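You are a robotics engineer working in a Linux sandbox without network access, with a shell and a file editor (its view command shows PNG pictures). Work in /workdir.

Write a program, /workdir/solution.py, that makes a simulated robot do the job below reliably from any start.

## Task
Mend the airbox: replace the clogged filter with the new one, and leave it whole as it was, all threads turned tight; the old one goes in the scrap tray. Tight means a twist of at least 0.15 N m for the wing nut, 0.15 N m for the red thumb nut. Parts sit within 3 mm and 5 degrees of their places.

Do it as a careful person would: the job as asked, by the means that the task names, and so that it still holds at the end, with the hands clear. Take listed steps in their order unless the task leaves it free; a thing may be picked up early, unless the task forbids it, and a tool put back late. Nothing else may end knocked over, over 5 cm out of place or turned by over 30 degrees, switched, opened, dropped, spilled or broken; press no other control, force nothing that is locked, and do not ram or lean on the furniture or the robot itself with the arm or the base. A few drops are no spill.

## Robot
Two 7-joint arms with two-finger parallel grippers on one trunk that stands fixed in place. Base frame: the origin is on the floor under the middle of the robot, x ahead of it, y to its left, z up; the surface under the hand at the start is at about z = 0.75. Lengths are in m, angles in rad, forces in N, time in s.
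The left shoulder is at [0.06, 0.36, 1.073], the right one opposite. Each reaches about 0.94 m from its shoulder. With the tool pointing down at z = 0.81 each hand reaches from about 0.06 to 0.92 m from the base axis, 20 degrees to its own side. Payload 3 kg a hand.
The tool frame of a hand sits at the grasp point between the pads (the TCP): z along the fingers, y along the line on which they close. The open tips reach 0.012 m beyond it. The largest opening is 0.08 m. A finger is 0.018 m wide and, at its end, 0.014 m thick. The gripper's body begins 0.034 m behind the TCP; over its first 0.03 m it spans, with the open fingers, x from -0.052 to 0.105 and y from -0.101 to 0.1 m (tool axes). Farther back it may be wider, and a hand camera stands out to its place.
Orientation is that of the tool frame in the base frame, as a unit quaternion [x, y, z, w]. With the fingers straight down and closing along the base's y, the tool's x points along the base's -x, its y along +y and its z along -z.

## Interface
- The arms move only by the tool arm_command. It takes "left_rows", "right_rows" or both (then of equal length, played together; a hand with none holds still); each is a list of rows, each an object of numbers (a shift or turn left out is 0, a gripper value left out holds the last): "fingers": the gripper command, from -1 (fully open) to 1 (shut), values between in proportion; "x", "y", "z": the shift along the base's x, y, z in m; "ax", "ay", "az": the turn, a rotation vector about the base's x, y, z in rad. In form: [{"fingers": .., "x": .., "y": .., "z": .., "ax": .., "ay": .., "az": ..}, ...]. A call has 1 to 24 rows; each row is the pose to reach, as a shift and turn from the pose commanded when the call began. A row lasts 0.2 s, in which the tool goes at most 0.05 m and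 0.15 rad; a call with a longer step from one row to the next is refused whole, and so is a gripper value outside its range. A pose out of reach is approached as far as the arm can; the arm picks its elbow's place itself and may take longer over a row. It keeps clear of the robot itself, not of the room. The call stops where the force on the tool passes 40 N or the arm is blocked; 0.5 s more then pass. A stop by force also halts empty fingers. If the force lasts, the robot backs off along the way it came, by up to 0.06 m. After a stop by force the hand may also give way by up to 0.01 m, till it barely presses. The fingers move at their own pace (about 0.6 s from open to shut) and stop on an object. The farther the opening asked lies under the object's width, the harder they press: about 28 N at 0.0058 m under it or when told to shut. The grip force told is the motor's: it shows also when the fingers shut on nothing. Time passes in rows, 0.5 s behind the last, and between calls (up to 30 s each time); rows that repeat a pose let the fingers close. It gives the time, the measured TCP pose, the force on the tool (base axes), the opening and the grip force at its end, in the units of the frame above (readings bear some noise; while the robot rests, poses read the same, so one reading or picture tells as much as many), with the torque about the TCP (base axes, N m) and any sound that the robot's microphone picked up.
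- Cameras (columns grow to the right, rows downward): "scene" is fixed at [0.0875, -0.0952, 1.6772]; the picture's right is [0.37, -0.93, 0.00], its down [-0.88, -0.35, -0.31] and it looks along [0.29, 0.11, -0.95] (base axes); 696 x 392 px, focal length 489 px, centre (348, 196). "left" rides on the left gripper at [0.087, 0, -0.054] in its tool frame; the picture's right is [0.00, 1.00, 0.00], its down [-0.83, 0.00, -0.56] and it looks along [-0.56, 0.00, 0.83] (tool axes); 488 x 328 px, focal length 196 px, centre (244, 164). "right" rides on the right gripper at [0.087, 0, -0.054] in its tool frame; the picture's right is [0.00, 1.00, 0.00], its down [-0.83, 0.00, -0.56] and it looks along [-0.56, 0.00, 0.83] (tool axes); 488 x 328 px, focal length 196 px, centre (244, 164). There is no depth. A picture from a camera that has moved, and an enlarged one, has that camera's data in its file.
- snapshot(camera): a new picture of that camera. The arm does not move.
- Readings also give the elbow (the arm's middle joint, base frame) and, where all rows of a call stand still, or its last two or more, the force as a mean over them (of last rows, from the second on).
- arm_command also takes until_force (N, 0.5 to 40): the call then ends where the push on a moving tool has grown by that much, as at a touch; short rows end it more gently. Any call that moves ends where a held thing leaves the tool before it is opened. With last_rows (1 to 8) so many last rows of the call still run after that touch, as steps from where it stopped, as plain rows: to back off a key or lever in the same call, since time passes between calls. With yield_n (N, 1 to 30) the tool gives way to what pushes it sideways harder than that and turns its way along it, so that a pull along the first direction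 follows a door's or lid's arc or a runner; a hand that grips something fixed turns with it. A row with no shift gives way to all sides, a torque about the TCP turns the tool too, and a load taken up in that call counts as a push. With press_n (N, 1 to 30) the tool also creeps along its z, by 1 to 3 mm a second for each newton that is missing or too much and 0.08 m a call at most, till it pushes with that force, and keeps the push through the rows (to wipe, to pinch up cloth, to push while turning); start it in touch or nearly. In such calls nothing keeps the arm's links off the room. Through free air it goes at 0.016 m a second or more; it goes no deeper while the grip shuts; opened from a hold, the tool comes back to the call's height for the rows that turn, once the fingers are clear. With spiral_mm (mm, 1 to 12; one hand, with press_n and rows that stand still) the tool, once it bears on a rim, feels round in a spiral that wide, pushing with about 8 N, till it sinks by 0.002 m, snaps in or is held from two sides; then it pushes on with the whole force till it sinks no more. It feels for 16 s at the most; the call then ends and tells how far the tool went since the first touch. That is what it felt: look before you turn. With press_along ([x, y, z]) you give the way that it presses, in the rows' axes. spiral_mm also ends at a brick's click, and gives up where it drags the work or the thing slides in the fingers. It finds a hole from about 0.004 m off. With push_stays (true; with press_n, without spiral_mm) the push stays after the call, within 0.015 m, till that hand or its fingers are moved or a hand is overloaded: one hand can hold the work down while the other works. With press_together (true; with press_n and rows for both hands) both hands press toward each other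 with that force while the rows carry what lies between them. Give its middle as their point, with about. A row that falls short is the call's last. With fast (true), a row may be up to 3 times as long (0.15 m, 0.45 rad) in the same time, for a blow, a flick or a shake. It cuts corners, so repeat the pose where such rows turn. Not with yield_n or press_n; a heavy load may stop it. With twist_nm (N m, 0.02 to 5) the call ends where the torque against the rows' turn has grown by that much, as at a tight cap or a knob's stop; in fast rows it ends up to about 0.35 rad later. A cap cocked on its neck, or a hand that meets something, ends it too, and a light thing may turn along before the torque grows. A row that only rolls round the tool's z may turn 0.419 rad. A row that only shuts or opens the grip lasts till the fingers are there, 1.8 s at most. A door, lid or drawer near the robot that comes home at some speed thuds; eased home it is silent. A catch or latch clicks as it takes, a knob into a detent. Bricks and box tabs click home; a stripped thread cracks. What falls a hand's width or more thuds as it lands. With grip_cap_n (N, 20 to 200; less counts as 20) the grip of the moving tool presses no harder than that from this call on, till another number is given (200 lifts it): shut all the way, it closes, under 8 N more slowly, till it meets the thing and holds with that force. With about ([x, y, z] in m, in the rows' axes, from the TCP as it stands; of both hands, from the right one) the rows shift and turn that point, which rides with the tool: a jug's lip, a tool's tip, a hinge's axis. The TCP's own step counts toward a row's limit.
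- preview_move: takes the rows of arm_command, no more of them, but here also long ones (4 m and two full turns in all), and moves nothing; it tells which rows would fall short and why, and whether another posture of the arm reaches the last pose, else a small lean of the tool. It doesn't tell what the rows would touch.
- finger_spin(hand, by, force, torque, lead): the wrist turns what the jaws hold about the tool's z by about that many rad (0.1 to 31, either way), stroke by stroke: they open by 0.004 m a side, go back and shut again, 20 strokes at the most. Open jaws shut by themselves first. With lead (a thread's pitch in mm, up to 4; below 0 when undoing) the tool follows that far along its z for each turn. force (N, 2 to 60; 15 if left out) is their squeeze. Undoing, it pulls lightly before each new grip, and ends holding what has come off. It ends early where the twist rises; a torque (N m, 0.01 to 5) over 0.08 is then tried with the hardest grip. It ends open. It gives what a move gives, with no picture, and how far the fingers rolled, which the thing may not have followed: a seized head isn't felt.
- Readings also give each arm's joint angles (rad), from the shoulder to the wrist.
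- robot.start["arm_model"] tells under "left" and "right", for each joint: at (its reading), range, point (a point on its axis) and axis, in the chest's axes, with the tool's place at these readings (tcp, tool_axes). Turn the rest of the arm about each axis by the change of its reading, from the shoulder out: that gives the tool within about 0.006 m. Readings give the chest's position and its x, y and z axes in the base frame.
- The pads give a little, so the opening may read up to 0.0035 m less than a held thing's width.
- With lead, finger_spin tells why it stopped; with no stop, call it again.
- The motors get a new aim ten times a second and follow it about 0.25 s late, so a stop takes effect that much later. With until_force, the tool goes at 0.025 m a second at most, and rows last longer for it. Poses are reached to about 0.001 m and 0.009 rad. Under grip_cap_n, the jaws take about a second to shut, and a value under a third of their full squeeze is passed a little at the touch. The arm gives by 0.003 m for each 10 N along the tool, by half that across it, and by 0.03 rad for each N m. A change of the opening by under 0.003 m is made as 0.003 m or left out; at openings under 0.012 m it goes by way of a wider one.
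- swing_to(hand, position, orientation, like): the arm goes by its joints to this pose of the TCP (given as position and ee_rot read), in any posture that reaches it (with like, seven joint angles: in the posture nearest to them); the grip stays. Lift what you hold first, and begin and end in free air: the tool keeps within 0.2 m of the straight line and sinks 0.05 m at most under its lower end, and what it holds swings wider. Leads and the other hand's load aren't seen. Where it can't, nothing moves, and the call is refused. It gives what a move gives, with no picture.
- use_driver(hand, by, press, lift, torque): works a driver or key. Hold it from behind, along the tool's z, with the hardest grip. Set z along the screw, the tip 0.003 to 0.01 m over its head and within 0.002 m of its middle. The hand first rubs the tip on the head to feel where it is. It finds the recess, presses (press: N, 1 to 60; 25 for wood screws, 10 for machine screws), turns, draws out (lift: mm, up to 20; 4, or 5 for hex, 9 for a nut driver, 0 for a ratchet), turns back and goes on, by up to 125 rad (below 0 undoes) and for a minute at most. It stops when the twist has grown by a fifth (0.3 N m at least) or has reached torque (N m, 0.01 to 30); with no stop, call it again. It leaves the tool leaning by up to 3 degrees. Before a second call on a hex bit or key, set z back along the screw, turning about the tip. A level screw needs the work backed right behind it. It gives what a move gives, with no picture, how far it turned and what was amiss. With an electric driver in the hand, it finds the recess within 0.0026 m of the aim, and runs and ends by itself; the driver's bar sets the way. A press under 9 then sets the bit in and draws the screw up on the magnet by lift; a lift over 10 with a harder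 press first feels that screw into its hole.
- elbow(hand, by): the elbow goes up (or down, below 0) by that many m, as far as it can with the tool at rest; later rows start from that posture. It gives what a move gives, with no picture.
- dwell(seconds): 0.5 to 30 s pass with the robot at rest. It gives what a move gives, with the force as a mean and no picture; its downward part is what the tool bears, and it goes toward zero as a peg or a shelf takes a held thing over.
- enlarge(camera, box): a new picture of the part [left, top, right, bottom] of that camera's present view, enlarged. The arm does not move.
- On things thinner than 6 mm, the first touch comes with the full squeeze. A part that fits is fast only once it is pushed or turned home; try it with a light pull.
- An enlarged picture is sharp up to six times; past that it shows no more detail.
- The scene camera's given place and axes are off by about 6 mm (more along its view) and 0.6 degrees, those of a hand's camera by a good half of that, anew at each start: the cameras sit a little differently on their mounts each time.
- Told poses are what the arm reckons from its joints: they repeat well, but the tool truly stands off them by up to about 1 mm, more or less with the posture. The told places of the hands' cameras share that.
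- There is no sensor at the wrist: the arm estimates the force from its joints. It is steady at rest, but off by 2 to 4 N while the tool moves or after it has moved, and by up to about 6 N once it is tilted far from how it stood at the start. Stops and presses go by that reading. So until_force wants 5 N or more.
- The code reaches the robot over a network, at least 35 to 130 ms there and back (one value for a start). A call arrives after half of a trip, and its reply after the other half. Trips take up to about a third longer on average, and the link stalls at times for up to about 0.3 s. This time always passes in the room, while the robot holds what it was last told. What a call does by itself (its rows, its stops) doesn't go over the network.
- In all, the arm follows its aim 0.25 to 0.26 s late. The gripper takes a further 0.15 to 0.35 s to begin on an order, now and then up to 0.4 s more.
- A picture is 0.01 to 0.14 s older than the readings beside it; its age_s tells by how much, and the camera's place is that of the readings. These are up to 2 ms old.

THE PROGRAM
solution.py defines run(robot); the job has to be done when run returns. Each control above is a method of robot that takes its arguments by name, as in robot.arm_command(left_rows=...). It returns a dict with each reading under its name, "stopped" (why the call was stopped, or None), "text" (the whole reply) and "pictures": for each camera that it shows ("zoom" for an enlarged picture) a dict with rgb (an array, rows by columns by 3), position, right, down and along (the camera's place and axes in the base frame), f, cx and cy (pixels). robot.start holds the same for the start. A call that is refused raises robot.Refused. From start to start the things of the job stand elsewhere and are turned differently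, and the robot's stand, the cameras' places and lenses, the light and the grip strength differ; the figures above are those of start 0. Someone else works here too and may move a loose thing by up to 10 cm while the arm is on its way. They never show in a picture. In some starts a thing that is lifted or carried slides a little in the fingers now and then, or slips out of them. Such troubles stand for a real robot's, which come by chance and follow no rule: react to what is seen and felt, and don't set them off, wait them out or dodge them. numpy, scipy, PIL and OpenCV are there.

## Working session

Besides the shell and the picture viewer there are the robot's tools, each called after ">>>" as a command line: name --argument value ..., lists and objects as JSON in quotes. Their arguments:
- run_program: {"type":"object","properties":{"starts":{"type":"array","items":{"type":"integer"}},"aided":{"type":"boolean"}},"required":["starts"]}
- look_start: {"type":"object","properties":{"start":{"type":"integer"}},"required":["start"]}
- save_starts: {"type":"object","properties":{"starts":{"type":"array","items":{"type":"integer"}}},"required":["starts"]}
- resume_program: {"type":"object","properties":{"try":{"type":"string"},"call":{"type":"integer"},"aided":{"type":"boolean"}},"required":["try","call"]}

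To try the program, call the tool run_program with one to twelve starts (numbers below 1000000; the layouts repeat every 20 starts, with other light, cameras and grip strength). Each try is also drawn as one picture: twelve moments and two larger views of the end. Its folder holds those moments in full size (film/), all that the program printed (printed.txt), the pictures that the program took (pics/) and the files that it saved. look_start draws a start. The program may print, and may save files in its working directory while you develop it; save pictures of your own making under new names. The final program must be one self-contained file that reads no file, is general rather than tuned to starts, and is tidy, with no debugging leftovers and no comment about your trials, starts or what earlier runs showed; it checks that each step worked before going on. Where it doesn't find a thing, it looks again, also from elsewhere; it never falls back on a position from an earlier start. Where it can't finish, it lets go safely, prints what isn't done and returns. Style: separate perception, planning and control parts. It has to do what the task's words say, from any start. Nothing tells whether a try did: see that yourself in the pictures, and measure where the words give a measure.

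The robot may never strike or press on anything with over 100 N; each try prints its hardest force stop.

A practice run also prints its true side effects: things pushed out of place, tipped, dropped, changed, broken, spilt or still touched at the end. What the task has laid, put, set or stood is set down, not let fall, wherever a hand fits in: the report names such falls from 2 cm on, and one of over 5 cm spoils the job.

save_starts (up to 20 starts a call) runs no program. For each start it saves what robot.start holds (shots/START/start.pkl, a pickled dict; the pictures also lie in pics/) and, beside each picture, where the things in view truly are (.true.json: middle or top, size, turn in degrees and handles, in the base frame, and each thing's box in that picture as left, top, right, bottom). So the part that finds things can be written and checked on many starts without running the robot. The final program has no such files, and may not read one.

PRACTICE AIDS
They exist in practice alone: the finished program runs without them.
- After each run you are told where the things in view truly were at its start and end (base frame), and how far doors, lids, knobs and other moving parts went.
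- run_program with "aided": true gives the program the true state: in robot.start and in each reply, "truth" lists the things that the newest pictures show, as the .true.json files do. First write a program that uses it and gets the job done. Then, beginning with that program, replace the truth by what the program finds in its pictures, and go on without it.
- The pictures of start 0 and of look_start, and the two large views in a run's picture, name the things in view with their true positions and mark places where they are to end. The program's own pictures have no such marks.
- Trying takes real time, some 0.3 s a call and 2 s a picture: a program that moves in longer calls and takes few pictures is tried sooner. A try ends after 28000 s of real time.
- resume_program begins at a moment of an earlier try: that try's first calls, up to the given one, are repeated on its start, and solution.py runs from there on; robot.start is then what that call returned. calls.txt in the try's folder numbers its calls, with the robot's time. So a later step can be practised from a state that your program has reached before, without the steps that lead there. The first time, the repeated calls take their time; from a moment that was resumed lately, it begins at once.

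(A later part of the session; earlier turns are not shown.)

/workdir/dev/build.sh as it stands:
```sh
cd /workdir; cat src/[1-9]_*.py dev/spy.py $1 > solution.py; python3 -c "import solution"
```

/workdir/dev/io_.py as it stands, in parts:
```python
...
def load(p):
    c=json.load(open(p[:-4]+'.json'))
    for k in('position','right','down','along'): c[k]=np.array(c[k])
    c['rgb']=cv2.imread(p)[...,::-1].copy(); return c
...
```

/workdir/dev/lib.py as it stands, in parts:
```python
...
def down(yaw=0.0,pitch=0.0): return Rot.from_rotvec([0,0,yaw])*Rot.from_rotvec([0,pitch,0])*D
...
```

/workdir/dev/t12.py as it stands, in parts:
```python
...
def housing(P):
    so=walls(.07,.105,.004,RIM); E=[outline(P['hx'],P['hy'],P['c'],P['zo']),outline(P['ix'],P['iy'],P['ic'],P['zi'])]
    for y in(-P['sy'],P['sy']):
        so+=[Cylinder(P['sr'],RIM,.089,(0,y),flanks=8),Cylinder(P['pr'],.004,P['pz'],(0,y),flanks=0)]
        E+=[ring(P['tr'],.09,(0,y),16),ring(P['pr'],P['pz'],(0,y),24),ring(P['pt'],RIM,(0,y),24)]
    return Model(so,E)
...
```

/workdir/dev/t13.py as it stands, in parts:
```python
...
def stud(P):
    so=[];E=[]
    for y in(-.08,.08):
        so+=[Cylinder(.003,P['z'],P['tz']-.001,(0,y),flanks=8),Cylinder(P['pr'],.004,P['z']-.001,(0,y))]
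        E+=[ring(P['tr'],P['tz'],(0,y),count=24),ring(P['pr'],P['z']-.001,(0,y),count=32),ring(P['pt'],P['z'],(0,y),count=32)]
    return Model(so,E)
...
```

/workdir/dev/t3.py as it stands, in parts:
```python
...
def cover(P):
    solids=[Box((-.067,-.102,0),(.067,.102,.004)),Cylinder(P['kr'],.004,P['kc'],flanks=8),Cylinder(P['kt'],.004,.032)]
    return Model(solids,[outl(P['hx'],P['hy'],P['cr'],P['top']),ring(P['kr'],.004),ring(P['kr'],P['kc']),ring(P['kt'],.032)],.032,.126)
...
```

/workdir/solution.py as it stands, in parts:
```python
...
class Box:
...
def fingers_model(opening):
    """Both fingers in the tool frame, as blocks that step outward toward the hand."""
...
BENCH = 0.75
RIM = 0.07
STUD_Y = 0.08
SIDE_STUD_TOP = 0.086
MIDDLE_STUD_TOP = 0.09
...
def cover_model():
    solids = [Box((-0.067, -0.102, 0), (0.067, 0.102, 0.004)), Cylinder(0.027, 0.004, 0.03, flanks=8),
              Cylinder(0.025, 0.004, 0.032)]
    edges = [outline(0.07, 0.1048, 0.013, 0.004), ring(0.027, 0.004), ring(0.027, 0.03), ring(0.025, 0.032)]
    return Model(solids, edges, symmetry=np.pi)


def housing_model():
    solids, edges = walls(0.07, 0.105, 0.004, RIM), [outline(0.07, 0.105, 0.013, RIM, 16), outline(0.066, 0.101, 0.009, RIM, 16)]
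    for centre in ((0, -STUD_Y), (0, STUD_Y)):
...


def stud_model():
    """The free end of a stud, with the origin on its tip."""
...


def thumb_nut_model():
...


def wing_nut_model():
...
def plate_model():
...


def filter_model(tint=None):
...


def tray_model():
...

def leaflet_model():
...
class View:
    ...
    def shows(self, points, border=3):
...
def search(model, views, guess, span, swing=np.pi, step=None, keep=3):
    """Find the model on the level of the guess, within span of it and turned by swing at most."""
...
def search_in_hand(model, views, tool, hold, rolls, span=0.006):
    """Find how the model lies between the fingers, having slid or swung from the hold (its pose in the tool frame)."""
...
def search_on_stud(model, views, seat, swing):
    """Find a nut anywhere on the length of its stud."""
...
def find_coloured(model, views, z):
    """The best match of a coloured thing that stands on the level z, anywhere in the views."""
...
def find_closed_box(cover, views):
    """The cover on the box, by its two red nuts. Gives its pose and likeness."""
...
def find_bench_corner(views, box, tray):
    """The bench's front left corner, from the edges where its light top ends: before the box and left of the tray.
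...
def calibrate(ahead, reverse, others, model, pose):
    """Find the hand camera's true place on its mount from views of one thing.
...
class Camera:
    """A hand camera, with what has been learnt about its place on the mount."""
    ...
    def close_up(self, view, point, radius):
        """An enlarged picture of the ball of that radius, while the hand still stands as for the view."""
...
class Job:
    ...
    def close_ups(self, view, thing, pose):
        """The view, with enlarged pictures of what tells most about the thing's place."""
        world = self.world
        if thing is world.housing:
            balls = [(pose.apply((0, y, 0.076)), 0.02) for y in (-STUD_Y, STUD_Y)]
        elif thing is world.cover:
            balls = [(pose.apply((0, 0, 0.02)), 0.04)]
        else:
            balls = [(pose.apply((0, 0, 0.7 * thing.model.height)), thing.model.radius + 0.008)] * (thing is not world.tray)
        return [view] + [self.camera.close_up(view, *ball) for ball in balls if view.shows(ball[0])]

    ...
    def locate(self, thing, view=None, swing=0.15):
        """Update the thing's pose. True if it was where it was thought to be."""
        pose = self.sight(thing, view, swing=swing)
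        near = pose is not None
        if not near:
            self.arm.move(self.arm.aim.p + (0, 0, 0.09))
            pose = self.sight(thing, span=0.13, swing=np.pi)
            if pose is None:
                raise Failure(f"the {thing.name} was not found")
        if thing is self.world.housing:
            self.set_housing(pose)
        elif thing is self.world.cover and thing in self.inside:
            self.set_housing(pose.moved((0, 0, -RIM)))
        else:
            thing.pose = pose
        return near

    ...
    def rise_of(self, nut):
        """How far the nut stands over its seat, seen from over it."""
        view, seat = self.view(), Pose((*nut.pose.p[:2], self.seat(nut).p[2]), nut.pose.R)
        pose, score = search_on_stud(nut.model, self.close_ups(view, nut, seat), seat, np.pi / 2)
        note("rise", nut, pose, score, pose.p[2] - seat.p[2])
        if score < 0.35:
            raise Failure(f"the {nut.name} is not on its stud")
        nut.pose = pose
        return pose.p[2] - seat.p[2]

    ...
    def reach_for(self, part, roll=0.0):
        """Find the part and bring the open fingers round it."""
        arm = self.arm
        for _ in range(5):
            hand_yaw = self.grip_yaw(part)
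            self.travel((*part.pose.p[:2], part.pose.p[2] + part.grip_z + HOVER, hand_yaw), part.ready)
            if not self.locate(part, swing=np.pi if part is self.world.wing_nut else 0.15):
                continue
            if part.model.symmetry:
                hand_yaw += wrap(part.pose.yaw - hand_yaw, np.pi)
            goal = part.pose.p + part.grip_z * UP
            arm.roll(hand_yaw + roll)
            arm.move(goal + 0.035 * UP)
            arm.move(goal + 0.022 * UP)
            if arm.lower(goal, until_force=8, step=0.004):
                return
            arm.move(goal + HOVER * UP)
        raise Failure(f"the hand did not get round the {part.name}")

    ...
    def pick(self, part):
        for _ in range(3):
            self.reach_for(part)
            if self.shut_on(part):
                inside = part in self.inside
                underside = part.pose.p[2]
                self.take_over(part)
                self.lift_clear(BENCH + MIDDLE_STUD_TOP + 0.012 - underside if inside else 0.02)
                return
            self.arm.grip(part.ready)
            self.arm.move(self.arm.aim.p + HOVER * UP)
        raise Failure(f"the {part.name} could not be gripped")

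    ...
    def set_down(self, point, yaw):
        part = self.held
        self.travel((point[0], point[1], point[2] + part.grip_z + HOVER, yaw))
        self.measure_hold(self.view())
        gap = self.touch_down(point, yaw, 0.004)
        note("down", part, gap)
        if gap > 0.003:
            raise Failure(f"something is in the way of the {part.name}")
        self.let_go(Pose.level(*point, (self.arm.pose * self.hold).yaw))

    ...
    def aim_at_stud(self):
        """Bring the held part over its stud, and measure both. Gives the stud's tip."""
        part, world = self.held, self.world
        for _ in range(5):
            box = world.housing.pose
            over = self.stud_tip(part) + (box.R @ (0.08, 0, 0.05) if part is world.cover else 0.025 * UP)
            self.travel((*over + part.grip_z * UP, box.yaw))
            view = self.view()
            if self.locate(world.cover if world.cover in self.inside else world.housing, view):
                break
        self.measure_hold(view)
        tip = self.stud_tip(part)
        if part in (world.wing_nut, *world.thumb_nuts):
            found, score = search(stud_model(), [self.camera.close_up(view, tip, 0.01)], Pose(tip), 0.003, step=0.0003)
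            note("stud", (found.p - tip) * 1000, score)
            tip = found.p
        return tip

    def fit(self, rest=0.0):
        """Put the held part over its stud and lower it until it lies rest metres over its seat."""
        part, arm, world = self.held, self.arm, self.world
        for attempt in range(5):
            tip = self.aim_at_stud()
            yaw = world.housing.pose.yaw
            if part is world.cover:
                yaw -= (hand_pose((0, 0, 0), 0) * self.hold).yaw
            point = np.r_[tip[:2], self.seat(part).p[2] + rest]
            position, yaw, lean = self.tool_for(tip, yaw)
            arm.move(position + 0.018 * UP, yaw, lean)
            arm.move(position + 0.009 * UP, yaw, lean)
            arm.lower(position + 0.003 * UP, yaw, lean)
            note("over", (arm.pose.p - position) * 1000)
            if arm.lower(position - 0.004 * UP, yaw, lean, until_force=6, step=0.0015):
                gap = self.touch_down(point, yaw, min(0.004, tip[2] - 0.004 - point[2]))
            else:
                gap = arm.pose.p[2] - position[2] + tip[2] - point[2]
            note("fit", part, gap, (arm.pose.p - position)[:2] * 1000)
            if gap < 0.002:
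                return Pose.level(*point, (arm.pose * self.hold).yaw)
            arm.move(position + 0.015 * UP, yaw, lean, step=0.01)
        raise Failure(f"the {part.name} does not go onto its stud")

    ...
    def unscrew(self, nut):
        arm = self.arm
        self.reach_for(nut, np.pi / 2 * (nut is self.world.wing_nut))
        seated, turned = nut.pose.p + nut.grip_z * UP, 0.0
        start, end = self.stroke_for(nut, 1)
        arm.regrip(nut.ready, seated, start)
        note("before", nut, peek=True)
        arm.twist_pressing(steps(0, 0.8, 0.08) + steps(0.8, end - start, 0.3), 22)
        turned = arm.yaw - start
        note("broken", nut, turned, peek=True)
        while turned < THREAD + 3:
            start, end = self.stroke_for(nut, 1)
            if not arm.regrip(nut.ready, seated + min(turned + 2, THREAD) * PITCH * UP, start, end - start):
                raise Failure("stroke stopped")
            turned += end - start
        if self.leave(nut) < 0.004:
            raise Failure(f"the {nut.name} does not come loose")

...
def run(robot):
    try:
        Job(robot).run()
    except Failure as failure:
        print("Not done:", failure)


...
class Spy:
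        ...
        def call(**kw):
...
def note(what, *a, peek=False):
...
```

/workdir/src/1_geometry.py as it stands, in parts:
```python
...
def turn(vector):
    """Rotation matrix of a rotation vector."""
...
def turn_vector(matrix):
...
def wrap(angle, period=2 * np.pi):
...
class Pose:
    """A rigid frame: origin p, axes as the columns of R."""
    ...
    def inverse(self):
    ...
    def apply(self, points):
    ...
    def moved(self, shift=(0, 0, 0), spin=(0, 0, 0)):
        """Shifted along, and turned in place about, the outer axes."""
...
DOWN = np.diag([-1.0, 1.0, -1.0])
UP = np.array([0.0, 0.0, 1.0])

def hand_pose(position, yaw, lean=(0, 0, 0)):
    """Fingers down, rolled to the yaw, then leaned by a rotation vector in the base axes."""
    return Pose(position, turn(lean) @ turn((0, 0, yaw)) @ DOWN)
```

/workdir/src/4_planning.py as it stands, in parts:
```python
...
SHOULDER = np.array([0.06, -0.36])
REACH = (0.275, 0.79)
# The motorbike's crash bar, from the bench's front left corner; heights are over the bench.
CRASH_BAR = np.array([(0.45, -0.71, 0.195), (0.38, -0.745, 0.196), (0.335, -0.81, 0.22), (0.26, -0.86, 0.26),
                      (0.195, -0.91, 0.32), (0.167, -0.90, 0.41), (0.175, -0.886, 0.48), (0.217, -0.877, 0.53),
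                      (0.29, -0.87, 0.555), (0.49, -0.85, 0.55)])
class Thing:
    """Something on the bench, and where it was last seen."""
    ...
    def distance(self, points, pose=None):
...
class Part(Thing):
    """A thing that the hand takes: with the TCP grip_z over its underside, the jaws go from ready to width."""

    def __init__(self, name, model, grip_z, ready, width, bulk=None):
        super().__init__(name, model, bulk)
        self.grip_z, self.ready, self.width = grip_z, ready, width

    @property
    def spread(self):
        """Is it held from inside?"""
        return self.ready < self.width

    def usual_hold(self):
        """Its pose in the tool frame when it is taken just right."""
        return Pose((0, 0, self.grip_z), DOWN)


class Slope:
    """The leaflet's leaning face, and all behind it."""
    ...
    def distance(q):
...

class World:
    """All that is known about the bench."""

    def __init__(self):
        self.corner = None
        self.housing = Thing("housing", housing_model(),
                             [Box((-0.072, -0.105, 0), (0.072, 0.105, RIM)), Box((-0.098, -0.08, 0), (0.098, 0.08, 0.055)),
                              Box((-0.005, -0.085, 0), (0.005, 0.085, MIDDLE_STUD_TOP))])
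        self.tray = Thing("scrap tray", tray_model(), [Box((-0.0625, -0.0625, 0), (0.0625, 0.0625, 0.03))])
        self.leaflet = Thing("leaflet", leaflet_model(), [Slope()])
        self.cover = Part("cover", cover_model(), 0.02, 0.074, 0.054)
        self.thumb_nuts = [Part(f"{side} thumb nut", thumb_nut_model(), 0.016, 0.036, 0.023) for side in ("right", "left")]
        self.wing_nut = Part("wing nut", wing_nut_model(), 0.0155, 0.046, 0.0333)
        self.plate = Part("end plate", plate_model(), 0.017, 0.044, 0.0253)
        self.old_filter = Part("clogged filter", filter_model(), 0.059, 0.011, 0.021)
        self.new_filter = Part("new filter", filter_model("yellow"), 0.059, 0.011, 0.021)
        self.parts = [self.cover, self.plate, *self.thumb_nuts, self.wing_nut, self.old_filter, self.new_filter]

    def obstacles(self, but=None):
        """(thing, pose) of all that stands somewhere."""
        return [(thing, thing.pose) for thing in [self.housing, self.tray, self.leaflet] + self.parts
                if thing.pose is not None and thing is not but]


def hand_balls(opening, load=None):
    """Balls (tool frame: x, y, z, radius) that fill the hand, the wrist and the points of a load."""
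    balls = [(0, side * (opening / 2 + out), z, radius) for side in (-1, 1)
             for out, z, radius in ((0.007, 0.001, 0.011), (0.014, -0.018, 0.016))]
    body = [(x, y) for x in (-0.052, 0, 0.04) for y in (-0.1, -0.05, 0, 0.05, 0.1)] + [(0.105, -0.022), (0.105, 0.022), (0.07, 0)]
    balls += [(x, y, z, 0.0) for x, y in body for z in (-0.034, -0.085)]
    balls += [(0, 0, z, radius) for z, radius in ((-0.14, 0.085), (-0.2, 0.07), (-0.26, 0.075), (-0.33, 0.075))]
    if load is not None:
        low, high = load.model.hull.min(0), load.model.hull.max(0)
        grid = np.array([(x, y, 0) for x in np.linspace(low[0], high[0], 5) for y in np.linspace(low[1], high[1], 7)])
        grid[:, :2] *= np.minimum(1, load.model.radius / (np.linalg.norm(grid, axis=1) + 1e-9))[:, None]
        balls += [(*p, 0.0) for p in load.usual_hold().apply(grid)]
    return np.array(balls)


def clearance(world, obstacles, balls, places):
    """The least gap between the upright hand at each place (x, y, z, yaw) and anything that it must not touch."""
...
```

```bash
cd /workdir && cp -r src /tmp/src_015 && python3 - <<'E'
s=open('src/1_geometry.py').read()
old=s[s.index('def hand_pose'):]
s=s.replace(old,'''def hand_pose(position, yaw, pitch=0.0):
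    """Fingers down, rolled to the yaw and pitched about their closing line; a pitch over 0 raises the camera."""
    return Pose(position, turn((0, 0, yaw)) @ turn((0, pitch, 0)) @ DOWN)


def pitch_of(hand):
    return float(np.arctan2(hand.R[2, 0], -hand.R[2, 2]))


''')
open('src/1_geometry.py','w').write(s)

s=open('src/4_planning.py').read()
a=s.index('class World:')
s=s[:a]+'''class World:
    """All that is known about the bench: what stands where, what is in the box and what is in the hand."""

    def __init__(self):
        self.corner = None
        self.housing = Thing("housing", housing_model(),
                             [Box((-0.072, -0.105, 0), (0.072, 0.105, RIM)), Box((-0.098, -0.08, 0), (0.098, 0.08, 0.055)),
                              Box((-0.005, -0.085, 0), (0.005, 0.085, MIDDLE_STUD_TOP))])
        self.tray = Thing("scrap tray", tray_model(), [Box((-0.0625, -0.0625, 0), (0.0625, 0.0625, 0.03))])
        self.leaflet = Thing("leaflet", leaflet_model(), [Slope()])
        self.cover = Part("cover", cover_model(), (0, 0, RIM), 0.02, 0.074, 0.054)
        self.thumb_nuts = [Part(f"{side} thumb nut", thumb_nut_model(), (0, y, 0.074), 0.016, 0.036, 0.023)
                           for side, y in (("right", -STUD_Y), ("left", STUD_Y))]
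        self.wing_nut = Part("wing nut", wing_nut_model(), (0, 0, 0.077), 0.0155, 0.046, 0.0333)
        self.plate = Part("end plate", plate_model(), (0, 0, 0.062), 0.017, 0.044, 0.0253)
        self.old_filter = Part("clogged filter", filter_model(), (0, 0, 0.004), 0.059, 0.011, 0.021)
        self.new_filter = Part("new filter", filter_model("yellow"), (0, 0, 0.004), 0.059, 0.011, 0.021)
        self.nuts = [*self.thumb_nuts, self.wing_nut]
        self.parts = [*self.nuts, self.cover, self.plate, self.old_filter, self.new_filter]
        self.inside = []
        self.held = self.hold = None

    def obstacles(self, but=None):
        """(thing, pose) of all that stands somewhere."""
        return [(thing, thing.pose) for thing in [self.housing, self.tray, self.leaflet] + self.parts
                if thing.pose is not None and thing is not but]

    def seat(self, part):
        return self.housing.pose * Pose(part.seat)

    def stud_tip(self, part):
        """The tip of the stud that the part goes onto; for the cover, the point between two of them."""
        side = part is self.cover or part in self.thumb_nuts
        return np.r_[self.seat(part).p[:2], BENCH + (SIDE_STUD_TOP if side else MIDDLE_STUD_TOP)]

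    def put_inside(self, part, pose=None):
        part.pose = pose or self.seat(part)
        self.inside.append(part)

    def update(self, thing, pose):
        """Note where a thing stands. The housing and the parts in it go together."""
        if thing is self.cover and thing in self.inside:
            thing, pose = self.housing, pose.moved((0, 0, -RIM))
        if thing is self.housing:
            change = pose * thing.pose.inverse()
            for part in self.inside:
                part.pose = change * part.pose
        thing.pose = pose

    def take(self, part, hold):
        """The part is in the fingers from now on, at the pose hold in the tool frame."""
        self.held, self.hold, part.pose = part, hold, None
        if part in self.inside:
            self.inside.remove(part)


def hand_balls(opening, load=None, hold=None):
    """Balls (tool frame: x, y, z, radius) that fill the hand, the wrist and the points of a load."""
    balls = [(0, side * (opening / 2 + out), z, radius) for side in (-1, 1)
             for out, z, radius in ((0.007, 0.001, 0.011), (0.014, -0.018, 0.016))]
    body = [(x, y) for x in (-0.052, 0, 0.04) for y in (-0.1, -0.05, 0, 0.05, 0.1)] + [(0.105, -0.022), (0.105, 0.022), (0.07, 0)]
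    balls += [(x, y, z, 0.0) for x, y in body for z in (-0.034, -0.085)]
    balls += [(0, 0, z, radius) for z, radius in ((-0.14, 0.085), (-0.2, 0.07), (-0.26, 0.075), (-0.33, 0.075))]
    if load is not None:
        low, high = load.model.hull.min(0), load.model.hull.max(0)
        points = np.array([(x, y, 0) for x in np.linspace(low[0], high[0], 5) for y in np.linspace(low[1], high[1], 7)])
        points[:, :2] *= np.minimum(1, load.model.radius / (np.linalg.norm(points, axis=1) + 1e-9))[:, None]
        balls += [(*p, 0.0) for p in (hold or load.usual_hold()).apply(points)]
    return np.array(balls)


def within_reach(places, axes):
    """Can the arm stand at each place without stretching out, folding up or flipping its wrist?"""
    way = places[:, :2] - WRIST * axes[:, :2, 2] - SHOULDER
    radius = np.linalg.norm(way, axis=1)
    outward_lean = (axes[:, :2, 2] * way).sum(1) / radius
    return (radius > REACH[0]) & (radius < REACH[1]) & (outward_lean < 0.15 + 1.3 * (radius - REACH[0]))


def clearance(world, obstacles, balls, places):
    """The least gap between the hand at each place (x, y, z, yaw, pitch) and anything that it must not touch."""
    places = np.atleast_2d(places)
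    if not len(places):
        return np.zeros(0)
    axes = Rotation.from_euler("ZY", places[:, 3:]).as_matrix() @ DOWN
    points = places[:, None, :3] + balls[:, :3] @ axes.transpose(0, 2, 1)
    gaps = np.min([thing.distance(points, pose) for thing, pose in obstacles], axis=0)
    bar = world.corner.apply(np.vstack([np.linspace(a, b, 3) for a, b in zip(CRASH_BAR, CRASH_BAR[1:])]))
    gaps = np.minimum(gaps, cKDTree(bar).query(points)[0] - 0.03)
    body = balls[:, 2] < -0.03
    gaps[:, body] = np.minimum(gaps[:, body], 2 * (points[:, body, 2] - BENCH))
    return np.where(within_reach(places, axes), (gaps - balls[:, 3]).min(1), -1.0)


def raised(places, height):
    return np.asarray(places, float) + (0, 0, height, 0, 0)


def shaft_clearance(world, obstacles, balls, places):
    """The clearance of each place and of the way down to it."""
    gaps = clearance(world, obstacles, balls, places)
    for height in (0.11, 0.055):
        free = gaps > 0
        gaps[free] = np.minimum(gaps[free], clearance(world, obstacles, balls, raised(places[free], height)))
    return gaps


def route(world, obstacles, balls, start, goal, margin=0.015):
    """Places from start to goal, as low as is safe: up, across and down. None if there is no way."""
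    start, goal = np.array(start, float), np.array(goal, float)
    across = np.array([start[1] - goal[1], goal[0] - start[0], 0, 0, 0])
    across /= np.linalg.norm(across) + 1e-9
    floor = max(start[2], goal[2])
    options = [(rise + 0.7 * abs(bend) + 0.03 * abs(turned - 0.5), floor + rise, bend, turned)
               for rise in np.arange(0, max(1.02 - floor, 0.001), 0.012) for bend in (0, -0.04, 0.04, -0.08, 0.08, -0.14, 0.14)
               for turned in ((0.5, 0, 1) if abs(start[4]) + abs(goal[4]) > 0.15 else (0.5,))]
    best = (-np.inf, None)
    for _, z, bend, turned in sorted(options):
        middle = np.r_[((start + goal) / 2 + bend * across)[:3], (start + turned * (goal - start))[3:]]
        corners = [np.r_[c[:2], z, c[3:]] for c in ([start, goal] if bend == 0 and turned == 0.5 else [start, middle, goal])]
        places = np.vstack([np.linspace(a, b, int(max(np.linalg.norm((b - a)[:2]) / 0.012, np.abs(b - a)[3:].max() / 0.12)) + 2)
                            for a, b in zip(corners, corners[1:])])
        gap = clearance(world, obstacles, balls, places).min()
        if gap >= margin:
            return corners + [goal]
        best = max(best, (gap, corners + [goal]), key=lambda b: b[0])
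    return best[1] if best[0] > 0.003 else None


def plan_grip(world, part):
    """The hand's place for taking the part: upright if there is room for that, else leaning."""
    point = part.pose.p + part.grip_z * UP
    if part in world.inside:
        return np.r_[point, 0.5 + wrap(part.pose.yaw - 0.5, np.pi) if part is world.wing_nut else world.housing.pose.yaw, 0]
    square = part.model.symmetry is not None
    yaws = part.pose.yaw + np.arange(-4, 5) * np.pi / 2 if square else np.arange(-2, 6) * np.pi / 6
    if part is world.wing_nut:
        yaws = yaws[::2]
    pitches = (0, -0.1, 0.1) if part.spread else (0, -0.2, 0.2, 0.4)
    places = np.array([(*point, yaw, pitch) for yaw in yaws if YAWS[0] < yaw < YAWS[1] for pitch in pitches])
    gaps = shaft_clearance(world, world.obstacles(but=part), hand_balls(part.ready), places)
    cost = 0.002 * np.abs(places[:, 3]) - np.minimum(gaps, 0.03) + (gaps < 0.005) + 0.3 * np.abs(places[:, 4])
    if part is world.cover:
        cost += 0.1 * (np.cos(places[:, 3] - part.pose.yaw) < 0.5) + 0.1 * (np.abs(np.sin(places[:, 3] - part.pose.yaw)) > 0.5)
    return places[np.argmin(cost)]


def parking_places(world, part):
    """Hand places that would set the part on the bench within easy reach, and its gaps to the bench's edges."""
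    places = np.array([(x, y, part.grip_z, yaw) for x in np.arange(0.035, 0.38, 0.012) for y in np.arange(-0.9, -0.03, 0.012)
                       for yaw in np.arange(-2, 6, 0.5 if part is world.cover else 1) * np.pi / 6])
    c, s = np.abs(np.cos(places[:, 3])), np.abs(np.sin(places[:, 3]))
    half_x, half_y = np.abs(part.model.hull[:, :2]).max(0)
    edge_gap = np.minimum(places[:, 0] - np.minimum(c * half_x + s * half_y, part.model.radius),
                          -places[:, 1] - np.minimum(s * half_x + c * half_y, part.model.radius))
    places = np.c_[world.corner.apply(places[:, :3]), places[:, 3] + world.corner.yaw, np.zeros(len(places))]
    radius = np.linalg.norm(places[:, :2] - SHOULDER, axis=1)
    keep = (edge_gap > -0.005) & (radius > REACH[0] + 0.012) & (radius < REACH[1] - 0.04)
    return places[keep], edge_gap[keep]


def plan_parking(world, part, later=()):
    """A free spot on the bench for the part that leaves room for the later ones: the hand's place, or None."""
    box = world.housing.pose
    taken = []
    for other in sorted([part, *later], key=lambda p: -p.model.radius):
        places, edge_gap = parking_places(world, other)
        obstacles = world.obstacles(but=other) + taken
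        middle_gap = np.min([thing.distance(places[:, :3] - other.grip_z * UP, pose) for thing, pose in obstacles], axis=0)
        keep = middle_gap > np.abs(other.model.hull[:, :2]).max(0).min() + 0.006
        places, edge_gap = places[keep], edge_gap[keep]
        balls = hand_balls(other.ready, other)
        gap = shaft_clearance(world, obstacles, balls, places)
        wanted_edge_gap = 0.02 if other is world.cover else 0.11 - other.model.radius
        cost = (0.4 * np.linalg.norm(places[:, :2] - box.p[:2], axis=1) + 0.015 * np.abs(places[:, 3])
                + 400 * np.maximum(0.035 - gap, 0) ** 2 + 40 * np.maximum(wanted_edge_gap - edge_gap, 0) ** 2)
        for k in [k for k in np.argsort(cost) if gap[k] > 0.006][:120:6]:
            over = raised(places[k], 0.11)
            if route(world, obstacles, balls, (*box.p[:2], over[2], box.yaw, 0), over):
                if other is part:
                    return places[k]
                taken.append((other, Pose.level(*places[k, :2], BENCH, places[k, 3])))
                break
    return None


def plan_lookouts(world, point, height):
    """Clear hand places about that high over the point from which the camera looks down on it, best first."""
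    places = np.array([(point[0] + (0.087 - ahead) * np.cos(yaw), point[1] + (0.087 - ahead) * np.sin(yaw), point[2] + height, yaw, 0.3)
                       for yaw in np.arange(-2, 6) * np.pi / 6 for ahead in height * np.array([0.3, 0.6, 0.9])])
    gaps = clearance(world, world.obstacles(), hand_balls(0.05), places)
    cost = np.linalg.norm(places[:, :2] - point[:2], axis=1) / 2 + 0.01 * np.abs(places[:, 3]) - 2 * np.minimum(gaps, 0.04)
    return [places[k] for k in np.argsort(cost) if gaps[k] > 0.012]


'''
s=s.replace('''REACH = (0.275, 0.79)
''','''WRIST = 0.207  # behind the TCP
REACH = (0.275, 0.79)  # of the wrist from the shoulder, seen from above
YAWS = (-1.3, 3.2)
''')
s=s.replace('''    """A thing that the hand takes: with the TCP grip_z over its underside, the jaws go from ready to width."""

    def __init__(self, name, model, grip_z, ready, width, bulk=None):
        super().__init__(name, model, bulk)
        self.grip_z, self.ready, self.width = grip_z, ready, width
''','''    """A thing that has a seat in the housing. With the TCP grip_z over its underside, the jaws go from ready to width."""

    def __init__(self, name, model, seat, grip_z, ready, width):
        super().__init__(name, model)
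        self.seat, self.grip_z, self.ready, self.width = seat, grip_z, ready, width
''')
open('src/4_planning.py','w').write(s)
E
cat > src/5_control.py <<'E'
# ----------------------------------------------------------------------------
# Control
# ----------------------------------------------------------------------------

FULL_OPENING = 0.08
ROLL_ROW = 0.405
WRIST_MIDDLE = -0.785
GIVE = 0.0003  # metres that the arm gives for each newton along the tool
ROLL_GIVE = 0.03  # radians that it gives for each newton metre


class Failure(Exception):
    """The job cannot go on."""


class Slipped(Exception):
    """The held part has left the fingers."""


def steps(start, end, most):
    """Even steps from start (left out) to end."""
    return np.linspace(start, end, int(np.ceil(abs(end - start) / most)) + 1)[1:].tolist()


def finger_command(opening):
    return float(np.clip(1 - 2 * opening / FULL_OPENING, -1, 1))


class Arm:
    """One arm, with its last readings and the pose that it is commanded to (aim, aim_yaw)."""

    def __init__(self, robot, side):
        self.robot, self.side = robot, side
        self.read(robot.start)
        self.aim, self.aim_yaw = self.pose, self.yaw

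    def read(self, reply):
        def value(name):
            return np.array(reply[f"{self.side}_{name}"], float)

        self.pose = Pose(value("position"), Rotation.from_quat(value("ee_rot")).as_matrix())
        self.push, self.twist = value("contact_force")[2], value("moment")[2]
        self.opening, self.squeeze = float(value("grip_width")), float(value("grip_force"))
        self.stopped = reply.get("stopped")
        q = value("joint angles")
        rough = (q[0] + q[2] - q[4] - q[6]) * (1 if self.side == "right" else -1)
        self.yaw = rough + wrap(self.pose.yaw - rough)
        self.middle_yaw = self.yaw + q[6] - WRIST_MIDDLE

    @property
    def place(self):
        """The aim as (x, y, z, yaw, pitch)."""
        pitch = pitch_of(self.aim)
        return np.r_[self.aim.p, self.aim_yaw, pitch * (abs(pitch) > 0.02)]

    def command(self, rows, goal, goal_yaw, **options):
        """Play the rows. True if they ran to their end."""
        self.read(self.robot.arm_command(**{f"{self.side}_rows": rows}, **options))
        self.aim, self.aim_yaw = goal, goal_yaw
        short = np.linalg.norm(self.pose.p - goal.p) > 0.012 or abs(self.yaw - goal_yaw) > 0.1
        if self.stopped or short:
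            self.aim, self.aim_yaw = self.pose, self.yaw
        return not (self.stopped or short)

    def wait(self, seconds):
        self.read(self.robot.dwell(seconds=seconds))

    def trust_readings(self):
        """In free air the hand stands at its aim: drop an aim that has strayed from the readings."""
        if np.abs(self.pose.p - self.aim.p).max() > 0.0013:
            self.aim, self.aim_yaw = self.pose, self.yaw

    def move(self, goal, step=0.035, **options):
        """Go straight to the place, in rows of at most step metres. True if nothing stopped the hand."""
        start, goal = self.place, np.asarray(goal, float)
        count = int(np.ceil(max(np.linalg.norm((goal - start)[:3]) / step, np.abs(goal - start)[3:].sum() / 0.135, 1)))
        places = np.linspace(start, goal, count + 1)[1:]
        for first in range(0, count, 20):
            rows = []
            for place in places[first:first + 20]:
                pose = hand_pose(place[:3], *place[3:])
                values = np.r_[pose.p - self.aim.p, turn_vector(pose.R @ self.aim.R.T)]
                rows.append(dict(zip(("x", "y", "z", "ax", "ay", "az"), values.tolist())))
            if not self.command(rows, pose, place[3], **options):
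                return False
        return True

    def settle_on(self, goal, **options):
        """Like move, but it makes up for how far the hand now stands beside its aim."""
        return self.move(goal + np.r_[np.clip(self.aim.p - self.pose.p, -0.0015, 0.0015), 0, 0], **options)

    def rise(self, height, step=0.015, **options):
        return self.move(raised(self.place, height), step, **options)

    def roll(self, yaw):
        """Turn the hand about the upright through the TCP."""
        if self.place[4]:
            return self.move(np.r_[self.place[:3], yaw, self.place[4]])
        angle = yaw - self.aim_yaw
        rows = [{"az": a} for a in steps(0, angle, ROLL_ROW)]
        return abs(angle) < 1e-3 or self.command(rows, self.aim.moved(spin=(0, 0, angle)), yaw)

    def grip(self, opening):
        self.command([{"fingers": finger_command(opening)}], self.aim, self.aim_yaw)

    def regrip(self, opening, position, yaw, sweep=0.0):
        """Open, go to the position and roll to the yaw, shut, and then roll by the sweep, all in one call."""
        shift = dict(zip("xyz", (position - self.aim.p).tolist()))
        back = yaw - self.aim_yaw
        rows = [{"fingers": finger_command(opening)}, shift]
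        rows += [{**shift, "az": a} for a in steps(0, back, ROLL_ROW)]
        rows += [{**shift, "az": back, "fingers": 1}]
        rows += [{**shift, "az": a} for a in steps(back, back + sweep, ROLL_ROW)]
        return self.command(rows, Pose(position, turn((0, 0, back + sweep)) @ self.aim.R), yaw + sweep)

    def twist_through(self, angles, sink=0.0):
        """Roll through the angles with the aim lowered by sink, so that the hand leans on the work."""
        return self.command([{"az": a, "z": -sink} for a in angles], self.aim.moved(-sink * UP, (0, 0, angles[-1])),
                            self.aim_yaw + angles[-1])

    def ease_off(self):
        """Stop leaning on the work."""
        self.twist_through([0.0], self.aim.p[2] - self.pose.p[2])

    def felt_twist(self):
        """The torque against a clockwise roll, but for an offset: from its reading and from how far the wrist lags."""
        return (self.twist + 2 * (self.yaw - self.aim_yaw) / ROLL_GIVE) / 3

    def feel_in(self):
        """Feel round with what the hand holds, which bears on a rim, until it sinks in."""
        self.command([{}, {}], self.aim, self.aim_yaw, press_n=8, spiral_mm=3)
        self.aim, self.aim_yaw = self.pose, self.yaw


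class Pilot:
    """Moves the working hand clear of all that is known, and watches over what it holds."""

    def __init__(self, arm, world):
        self.arm, self.world = arm, world

    def grips(self, part):
        return abs(self.arm.opening - part.width) < 0.0035 and (part.spread or self.arm.squeeze > 10)

    def checked(self, went):
        """Pass on how a move ended, unless the held part is gone."""
        part = self.world.held
        if part and not self.grips(part):
            self.arm.wait(1.5)
            if not self.grips(part):
                raise Slipped
        return went

    def follow(self, way):
        arm = self.arm
        for place in way:
            if np.linalg.norm(place[:3] - arm.aim.p) < 0.01 and abs(place[3] - arm.aim_yaw) > 0.5:
                if not self.checked(arm.roll(place[3])):
                    return False
            if np.abs(place - arm.place).max() > 0.001:
                if not self.checked(arm.move(place, step=0.03)):
                    return False
                arm.trust_readings()
        return True

    def try_travel(self, goal):
        """Go to the place over or round all that is known. False if there is no way."""
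        arm, world = self.arm, self.world
        for margin in (0.015, 0.03, 0.05):
            way = route(world, world.obstacles(), hand_balls(arm.opening, world.held, world.hold), arm.place, goal, margin)
            if way is None:
                return False
            if self.follow(way):
                return True
        return False

    def travel(self, goal):
        if not self.try_travel(goal):
            over_box = (*self.world.housing.pose.p[:2], 0.98, 0, 0)
            if not (self.try_travel(over_box) and self.try_travel(goal)):
                raise Failure("no safe way for the hand")


E
cat > src/6_job.py <<'E'
# ----------------------------------------------------------------------------
# Looking: where the camera goes, and what its pictures tell about the world
# ----------------------------------------------------------------------------

SURVEY = [(0.42, -0.2, 1.1, 0, 0.3), (0.42, 0.03, 1.1, 0, 0.3), (0.36, -0.1, 1.15, 0, 0.15), (0.48, 0.12, 1.1, 0.5, 0.3),
          (0.4, -0.18, 1.12, -0.5, 0.3)]
SEEN = 0.42  # the least likeness of a thing that is really there
HOVER = 0.045


class Eyes:
    def __init__(self, camera, pilot):
        self.camera, self.pilot, self.arm, self.world = camera, pilot, pilot.arm, pilot.world

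    def view(self):
        world, tool = self.world, self.arm.pose
        riders = [(fingers_model(self.arm.opening), tool)]
        if world.held:
            riders.append((world.held.model, tool * world.hold))
        return self.camera.view(riders, [(thing.model, pose) for thing, pose in world.obstacles()])

    def survey(self):
        """Find the closed box, calibrate the camera on it, and find all else on the bench."""
        arm, world = self.arm, self.world
        for count in (2, 5, 5):
            arm.move(np.r_[arm.aim.p[:2], 1.12, 0, 0])
            views = []
            for place in SURVEY[:count]:
                arm.move(place)
                views.append(self.view())
            box, score = find_closed_box(world.cover.model, views)
            if score > SEEN and self.calibrate_on(box, views) and self.find_surroundings(views):
                for part in (world.cover, *world.thumb_nuts):
                    world.put_inside(part)
                return
        raise Failure("the airbox, the new filter and the tray were not all found")

    def calibrate_on(self, box, far_views):
        arm, world = self.arm, self.world
        views = {0: list(far_views), 1: [], 2: []}
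        for y, z, quarters in ((0, 0.18, 0), (0, 0.09, 0), (0, 0.09, 2), (0, 0.09, 1), (STUD_Y, 0.07, 0), (-STUD_Y, 0.07, 0)):
            yaw = box.yaw + quarters * np.pi / 2
            if abs(yaw - arm.aim_yaw) > 1:
                arm.roll(yaw)
            arm.move(np.r_[box.apply((0, y, z)), yaw, 0])
            view = self.view()
            views[quarters] += [view, self.camera.close_up(view, box.apply((0, 0, 0.02)), 0.045)]
        error, box, score = calibrate(views[0], views[2], views[1], world.cover.model, box)
        note("calibrated", error.p * 1000, score)
        if score > 0.27:
            self.camera.error, world.housing.pose = error, box.moved((0, 0, -RIM))
        return score > 0.27

    def find_surroundings(self, views):
        world, box = self.world, self.world.housing.pose
        tray, tray_score = find_coloured(world.tray.model, views, BENCH)
        new_filter, filter_score = find_coloured(world.new_filter.model, views, BENCH)
        if min(tray_score, filter_score) < SEEN:
            return False
        corner, corner_score = find_bench_corner(views, box, tray)
        leaflet, leaflet_score = search(world.leaflet.model, views, Pose(box.p + (0.28, 0, 0)), 0.18, 0.35)
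        note("surroundings", tray_score, filter_score, corner_score, leaflet_score)
        world.tray.pose, world.new_filter.pose, world.corner, world.leaflet.pose = tray, new_filter, corner, leaflet
        return True

    def close_ups(self, view, thing, pose):
        """The view, with enlarged pictures of what tells most about the thing's place."""
        world = self.world
        if thing is world.housing:
            balls = [(pose.apply((0, y, 0.076)), 0.02) for y in (-STUD_Y, STUD_Y)]
        elif thing is world.cover:
            balls = [(pose.apply((0, 0, 0.02)), 0.04)]
        else:
            balls = [(pose.apply((0, 0, 0.7 * thing.model.height)), thing.model.radius + 0.008)] * (thing is not world.tray)
        return [view] + [self.camera.close_up(view, *ball) for ball in balls if view.shows(ball[0])]

    def sight(self, thing, view=None, span=0.012, swing=0.25):
        """Look for the thing near where it is thought to be, and note its pose. True if it is seen."""
        view = view or self.view()
        pose, score = search(thing.model, [view], thing.pose, span, np.pi if thing is self.world.wing_nut else swing)
        if score > 0.2:
            views = self.close_ups(view, thing, pose)
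            pose, score = search(thing.model, views, pose, 0.004, 0.003 / thing.model.radius, 0.0005)
        note("sight", thing, pose, score)
        if score > SEEN:
            self.world.update(thing, pose)
        return score > SEEN

    def locate(self, thing, view=None):
        """Update the thing's pose. True if it was where it was thought to be, so that the hand has not moved."""
        if self.sight(thing, view):
            return True
        self.hunt(thing)
        return False

    def hunt(self, thing):
        """Look for a thing that is not where it was, from several places."""
        for place in plan_lookouts(self.world, thing.pose.p + thing.model.height * UP, 0.15)[:9:3]:
            if self.pilot.try_travel(place) and self.sight(thing, span=0.13, swing=np.pi):
                return
        raise Failure(f"the {thing.name} was not found")

    def measure_hold(self, view):
        """Find how the part lies in the fingers. True if it is seen there."""
        world, tool = self.world, self.arm.pose
        part = world.held
        views = self.close_ups(view, part, tool * world.hold)
        rolls = (-0.15, 0, 0.15) if part is world.wing_nut else [0]
        for span in (0.006, 0.016):
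            pose, score = search_in_hand(part.model, views, tool, world.hold, rolls, span)
            note("hold", part, pose, score, tool.inverse() * pose)
            if score > SEEN:
                world.hold = tool.inverse() * pose
                return True
        return False

    def measure_stud(self, view, tip):
        pose, score = search(stud_model(), [self.camera.close_up(view, tip, 0.01)], Pose(tip), 0.003, step=0.0003)
        note("stud", (pose.p - tip) * 1000, score)
        return pose.p if score > SEEN else tip

    def rise_of(self, nut):
        """How far the nut stands over its seat, seen from over it; None if it is not on its stud."""
        view, seat = self.view(), Pose((*nut.pose.p[:2], self.world.seat(nut).p[2]), nut.pose.R)
        pose, score = search_on_stud(nut.model, self.close_ups(view, nut, seat), seat, np.pi / 2)
        note("rise", nut, pose, score, pose.p[2] - seat.p[2])
        if score < SEEN:
            return None
        nut.pose = pose
        return pose.p[2] - seat.p[2]


# ----------------------------------------------------------------------------
# Handling: taking parts, setting them down and fitting them
# ----------------------------------------------------------------------------


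class Handler:
    def __init__(self, eyes):
        self.eyes, self.pilot, self.arm, self.world = eyes, eyes.pilot, eyes.arm, eyes.world

    def reach_for(self, part, roll=0.0):
        """Find the part and bring the open fingers round it."""
        arm, world = self.arm, self.world
        for _ in range(6):
            if abs(arm.opening - part.ready) > 0.003:
                arm.grip(part.ready)
            self.pilot.travel(raised(plan_grip(world, part), HOVER))
            if not self.eyes.locate(part):
                continue
            goal = plan_grip(world, part)
            if part.model.symmetry:
                goal[3] = arm.aim_yaw + wrap(goal[3] - arm.aim_yaw, np.pi / 2 if part is world.cover else np.pi) + roll
            else:
                goal[3] = arm.aim_yaw
            goal[4] = arm.place[4]
            arm.roll(goal[3])
            if arm.move(raised(goal, 0.035)) and arm.move(raised(goal, 0.022)) and arm.settle_on(goal, until_force=8, step=0.004):
                return
            arm.move(raised(goal, HOVER))
        raise Failure(f"the hand did not get round the {part.name}")

    def pick(self, part):
        arm, world = self.arm, self.world
        for _ in range(3):
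            self.reach_for(part)
            arm.grip(part.width + 0.009 if part.spread else 0.0)
            if self.pilot.grips(part):
                clear = BENCH + MIDDLE_STUD_TOP + 0.012 - part.pose.p[2] if part in world.inside else 0.02
                hold = arm.pose.inverse() * part.pose
                axes = hold.R if part is world.cover else turn((0, -arm.place[4], 0)) @ DOWN
                world.take(part, Pose((hold.p[0], 0, hold.p[2]), axes))
                self.pilot.checked(arm.rise(clear, step=0.012))
                return
            arm.grip(part.ready)
            arm.rise(HOVER)
        raise Failure(f"the {part.name} could not be gripped")

    def let_go(self):
        """Open the fingers, rise, and give the level pose in which the part was left."""
        arm, world = self.arm, self.world
        part, pose = world.held, arm.pose * world.hold
        world.held = None
        arm.grip(0.008 if part.spread else part.ready)
        arm.rise(HOVER)
        return Pose.level(*pose.p, pose.yaw)

    def place_for(self, underside, yaw):
        """The hand's place that brings the held part upright onto the point."""
        hold = self.world.hold
        axis = (hand_pose((0, 0, 0), 0) * hold).R[:, 2]
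        pitch = -np.arctan2(axis[0], axis[2])
        pitch *= abs(pitch) > 0.025
        return np.r_[underside - hand_pose((0, 0, 0), yaw, pitch).apply(hold.p), yaw, pitch]

    def press_down(self, level):
        """Lower the held part until it bears. Gives how far its underside then is over the level."""
        arm, checked = self.arm, self.pilot.checked

        def gap():
            return (arm.pose * self.world.hold).p[2] - level

        if gap() < 0.006 or checked(arm.rise(0.004 - gap(), 0.005, until_force=7)):
            checked(arm.rise(-0.002 - gap(), 0.0013, until_force=6))
        return gap()

    def set_down(self, point, yaw):
        """Set the held part down on the point, and see that it stands there."""
        part = self.world.held
        self.pilot.travel(raised(self.place_for(point, yaw), HOVER))
        self.eyes.measure_hold(self.eyes.view())
        self.pilot.checked(self.arm.move(raised(self.place_for(point, yaw), 0.035)))
        gap = self.press_down(point[2])
        note("down", part, gap)
        if gap > 0.004:
            raise Failure(f"something is in the way of the {part.name}")
        pose = self.let_go()
        part.pose = pose.moved((point[2] - pose.p[2]) * UP)
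        self.eyes.locate(part)

    def park(self):
        world = self.world
        later = [p for p in world.parts[:5] if p is not world.held and (p in world.inside or p.pose is None)]
        spot = plan_parking(world, world.held, later if world.new_filter not in world.inside else ())
        if spot is None:
            raise Failure(f"there is no room to put the {world.held.name} down")
        self.set_down(np.r_[spot[:2], BENCH], spot[3])

    def scrap(self):
        tray = self.world.tray
        for _ in range(3):
            self.pilot.travel((*tray.pose.p[:2], BENCH + 0.11, 0, 0))
            if self.eyes.locate(tray):
                break
        self.set_down(tray.pose.p + 0.004 * UP, 0.0)

    def aim_at_stud(self):
        """Bring the held part over its stud, and measure both. Gives the stud's tip."""
        world, eyes = self.world, self.eyes
        part = world.held
        for _ in range(5):
            box = world.housing.pose
            over = world.stud_tip(part) + (box.R @ (0.08, 0, 0.05) if part is world.cover else 0.025 * UP)
            self.pilot.travel((*over + world.hold.p[2] * UP, box.yaw, 0))
            view = eyes.view()
            if eyes.locate(world.cover if world.cover in world.inside else world.housing, view) \
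                    and abs(wrap(world.housing.pose.yaw - box.yaw)) < 0.15:
                eyes.measure_hold(view)
                tip = world.stud_tip(part)
                return eyes.measure_stud(view, tip) if part in world.nuts else tip
        raise Failure("the box does not stay in its place")

    def fit(self, rest):
        """Put the held part over its stud and lower it until it lies rest metres over its seat."""
        arm, world, checked = self.arm, self.world, self.pilot.checked
        part = world.held
        for _ in range(5):
            tip = self.aim_at_stud()
            yaw = world.housing.pose.yaw
            if part is world.cover:
                yaw -= wrap((hand_pose((0, 0, 0), 0) * world.hold).yaw, np.pi)
            place, level = self.place_for(tip, yaw), world.seat(part).p[2] + rest
            checked(arm.move(raised(place, 0.018)))
            checked(arm.move(raised(place, 0.009)))
            checked(arm.settle_on(raised(place, 0.003)))
            entered = checked(arm.settle_on(raised(place, -0.004), until_force=6, step=0.0015))
            gap = self.press_down(level) if entered else (arm.pose * world.hold).p[2] - level
            note("fit", part, gap, (arm.pose.p - place[:3])[:2] * 1000)
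            if gap > 0.002:
                checked(arm.feel_in())
                gap = self.press_down(level)
                note("felt", part, gap, (arm.pose.p - place[:3])[:2] * 1000)
            if gap < 0.002:
                return level
            checked(arm.move(raised(place, 0.015), step=0.01))
        raise Failure(f"the {part.name} does not go onto its stud")

    def install(self):
        world = self.world
        part = world.held
        level = self.fit(LOOSE if part in world.nuts else 0.0)
        pose = self.let_go()
        world.put_inside(part, pose.moved((level - pose.p[2]) * UP))
        if not self.eyes.sight(part):
            raise Failure(f"the {part.name} is not in its place")

    def carry(self, part, deliver):
        """Take the part and deliver it; if it slips on the way, find it and start over."""
        for _ in range(5):
            try:
                self.pick(part)
                return deliver()
            except Slipped:
                self.recover(part)
        raise Failure(f"the {part.name} keeps slipping")

    def recover(self, part):
        arm, world = self.arm, self.world
        where = arm.pose.p
        world.held = None
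        arm.grip(part.ready)
        arm.rise(HOVER)
        note("SLIPPED", part, where, peek=True)
        part.pose = world.seat(part)
        if np.linalg.norm(where[:2] - part.pose.p[:2]) < 0.02 and self.eyes.sight(part):
            world.inside.append(part)
        else:
            part.pose = Pose.level(*where[:2], BENCH, arm.yaw)
            self.eyes.hunt(part)


# ----------------------------------------------------------------------------
# Threads
# ----------------------------------------------------------------------------

PITCH = 0.001 / (2 * np.pi)  # metres that a nut travels for each radian
LOOSE = 0.0062  # how high a nut lies over its seat when it is off the thread
TIGHT = 0.15


class Spanner:
    """Turns nuts with the fingers. The box stands loose on the bench, so the hand leans on it while it twists hard."""

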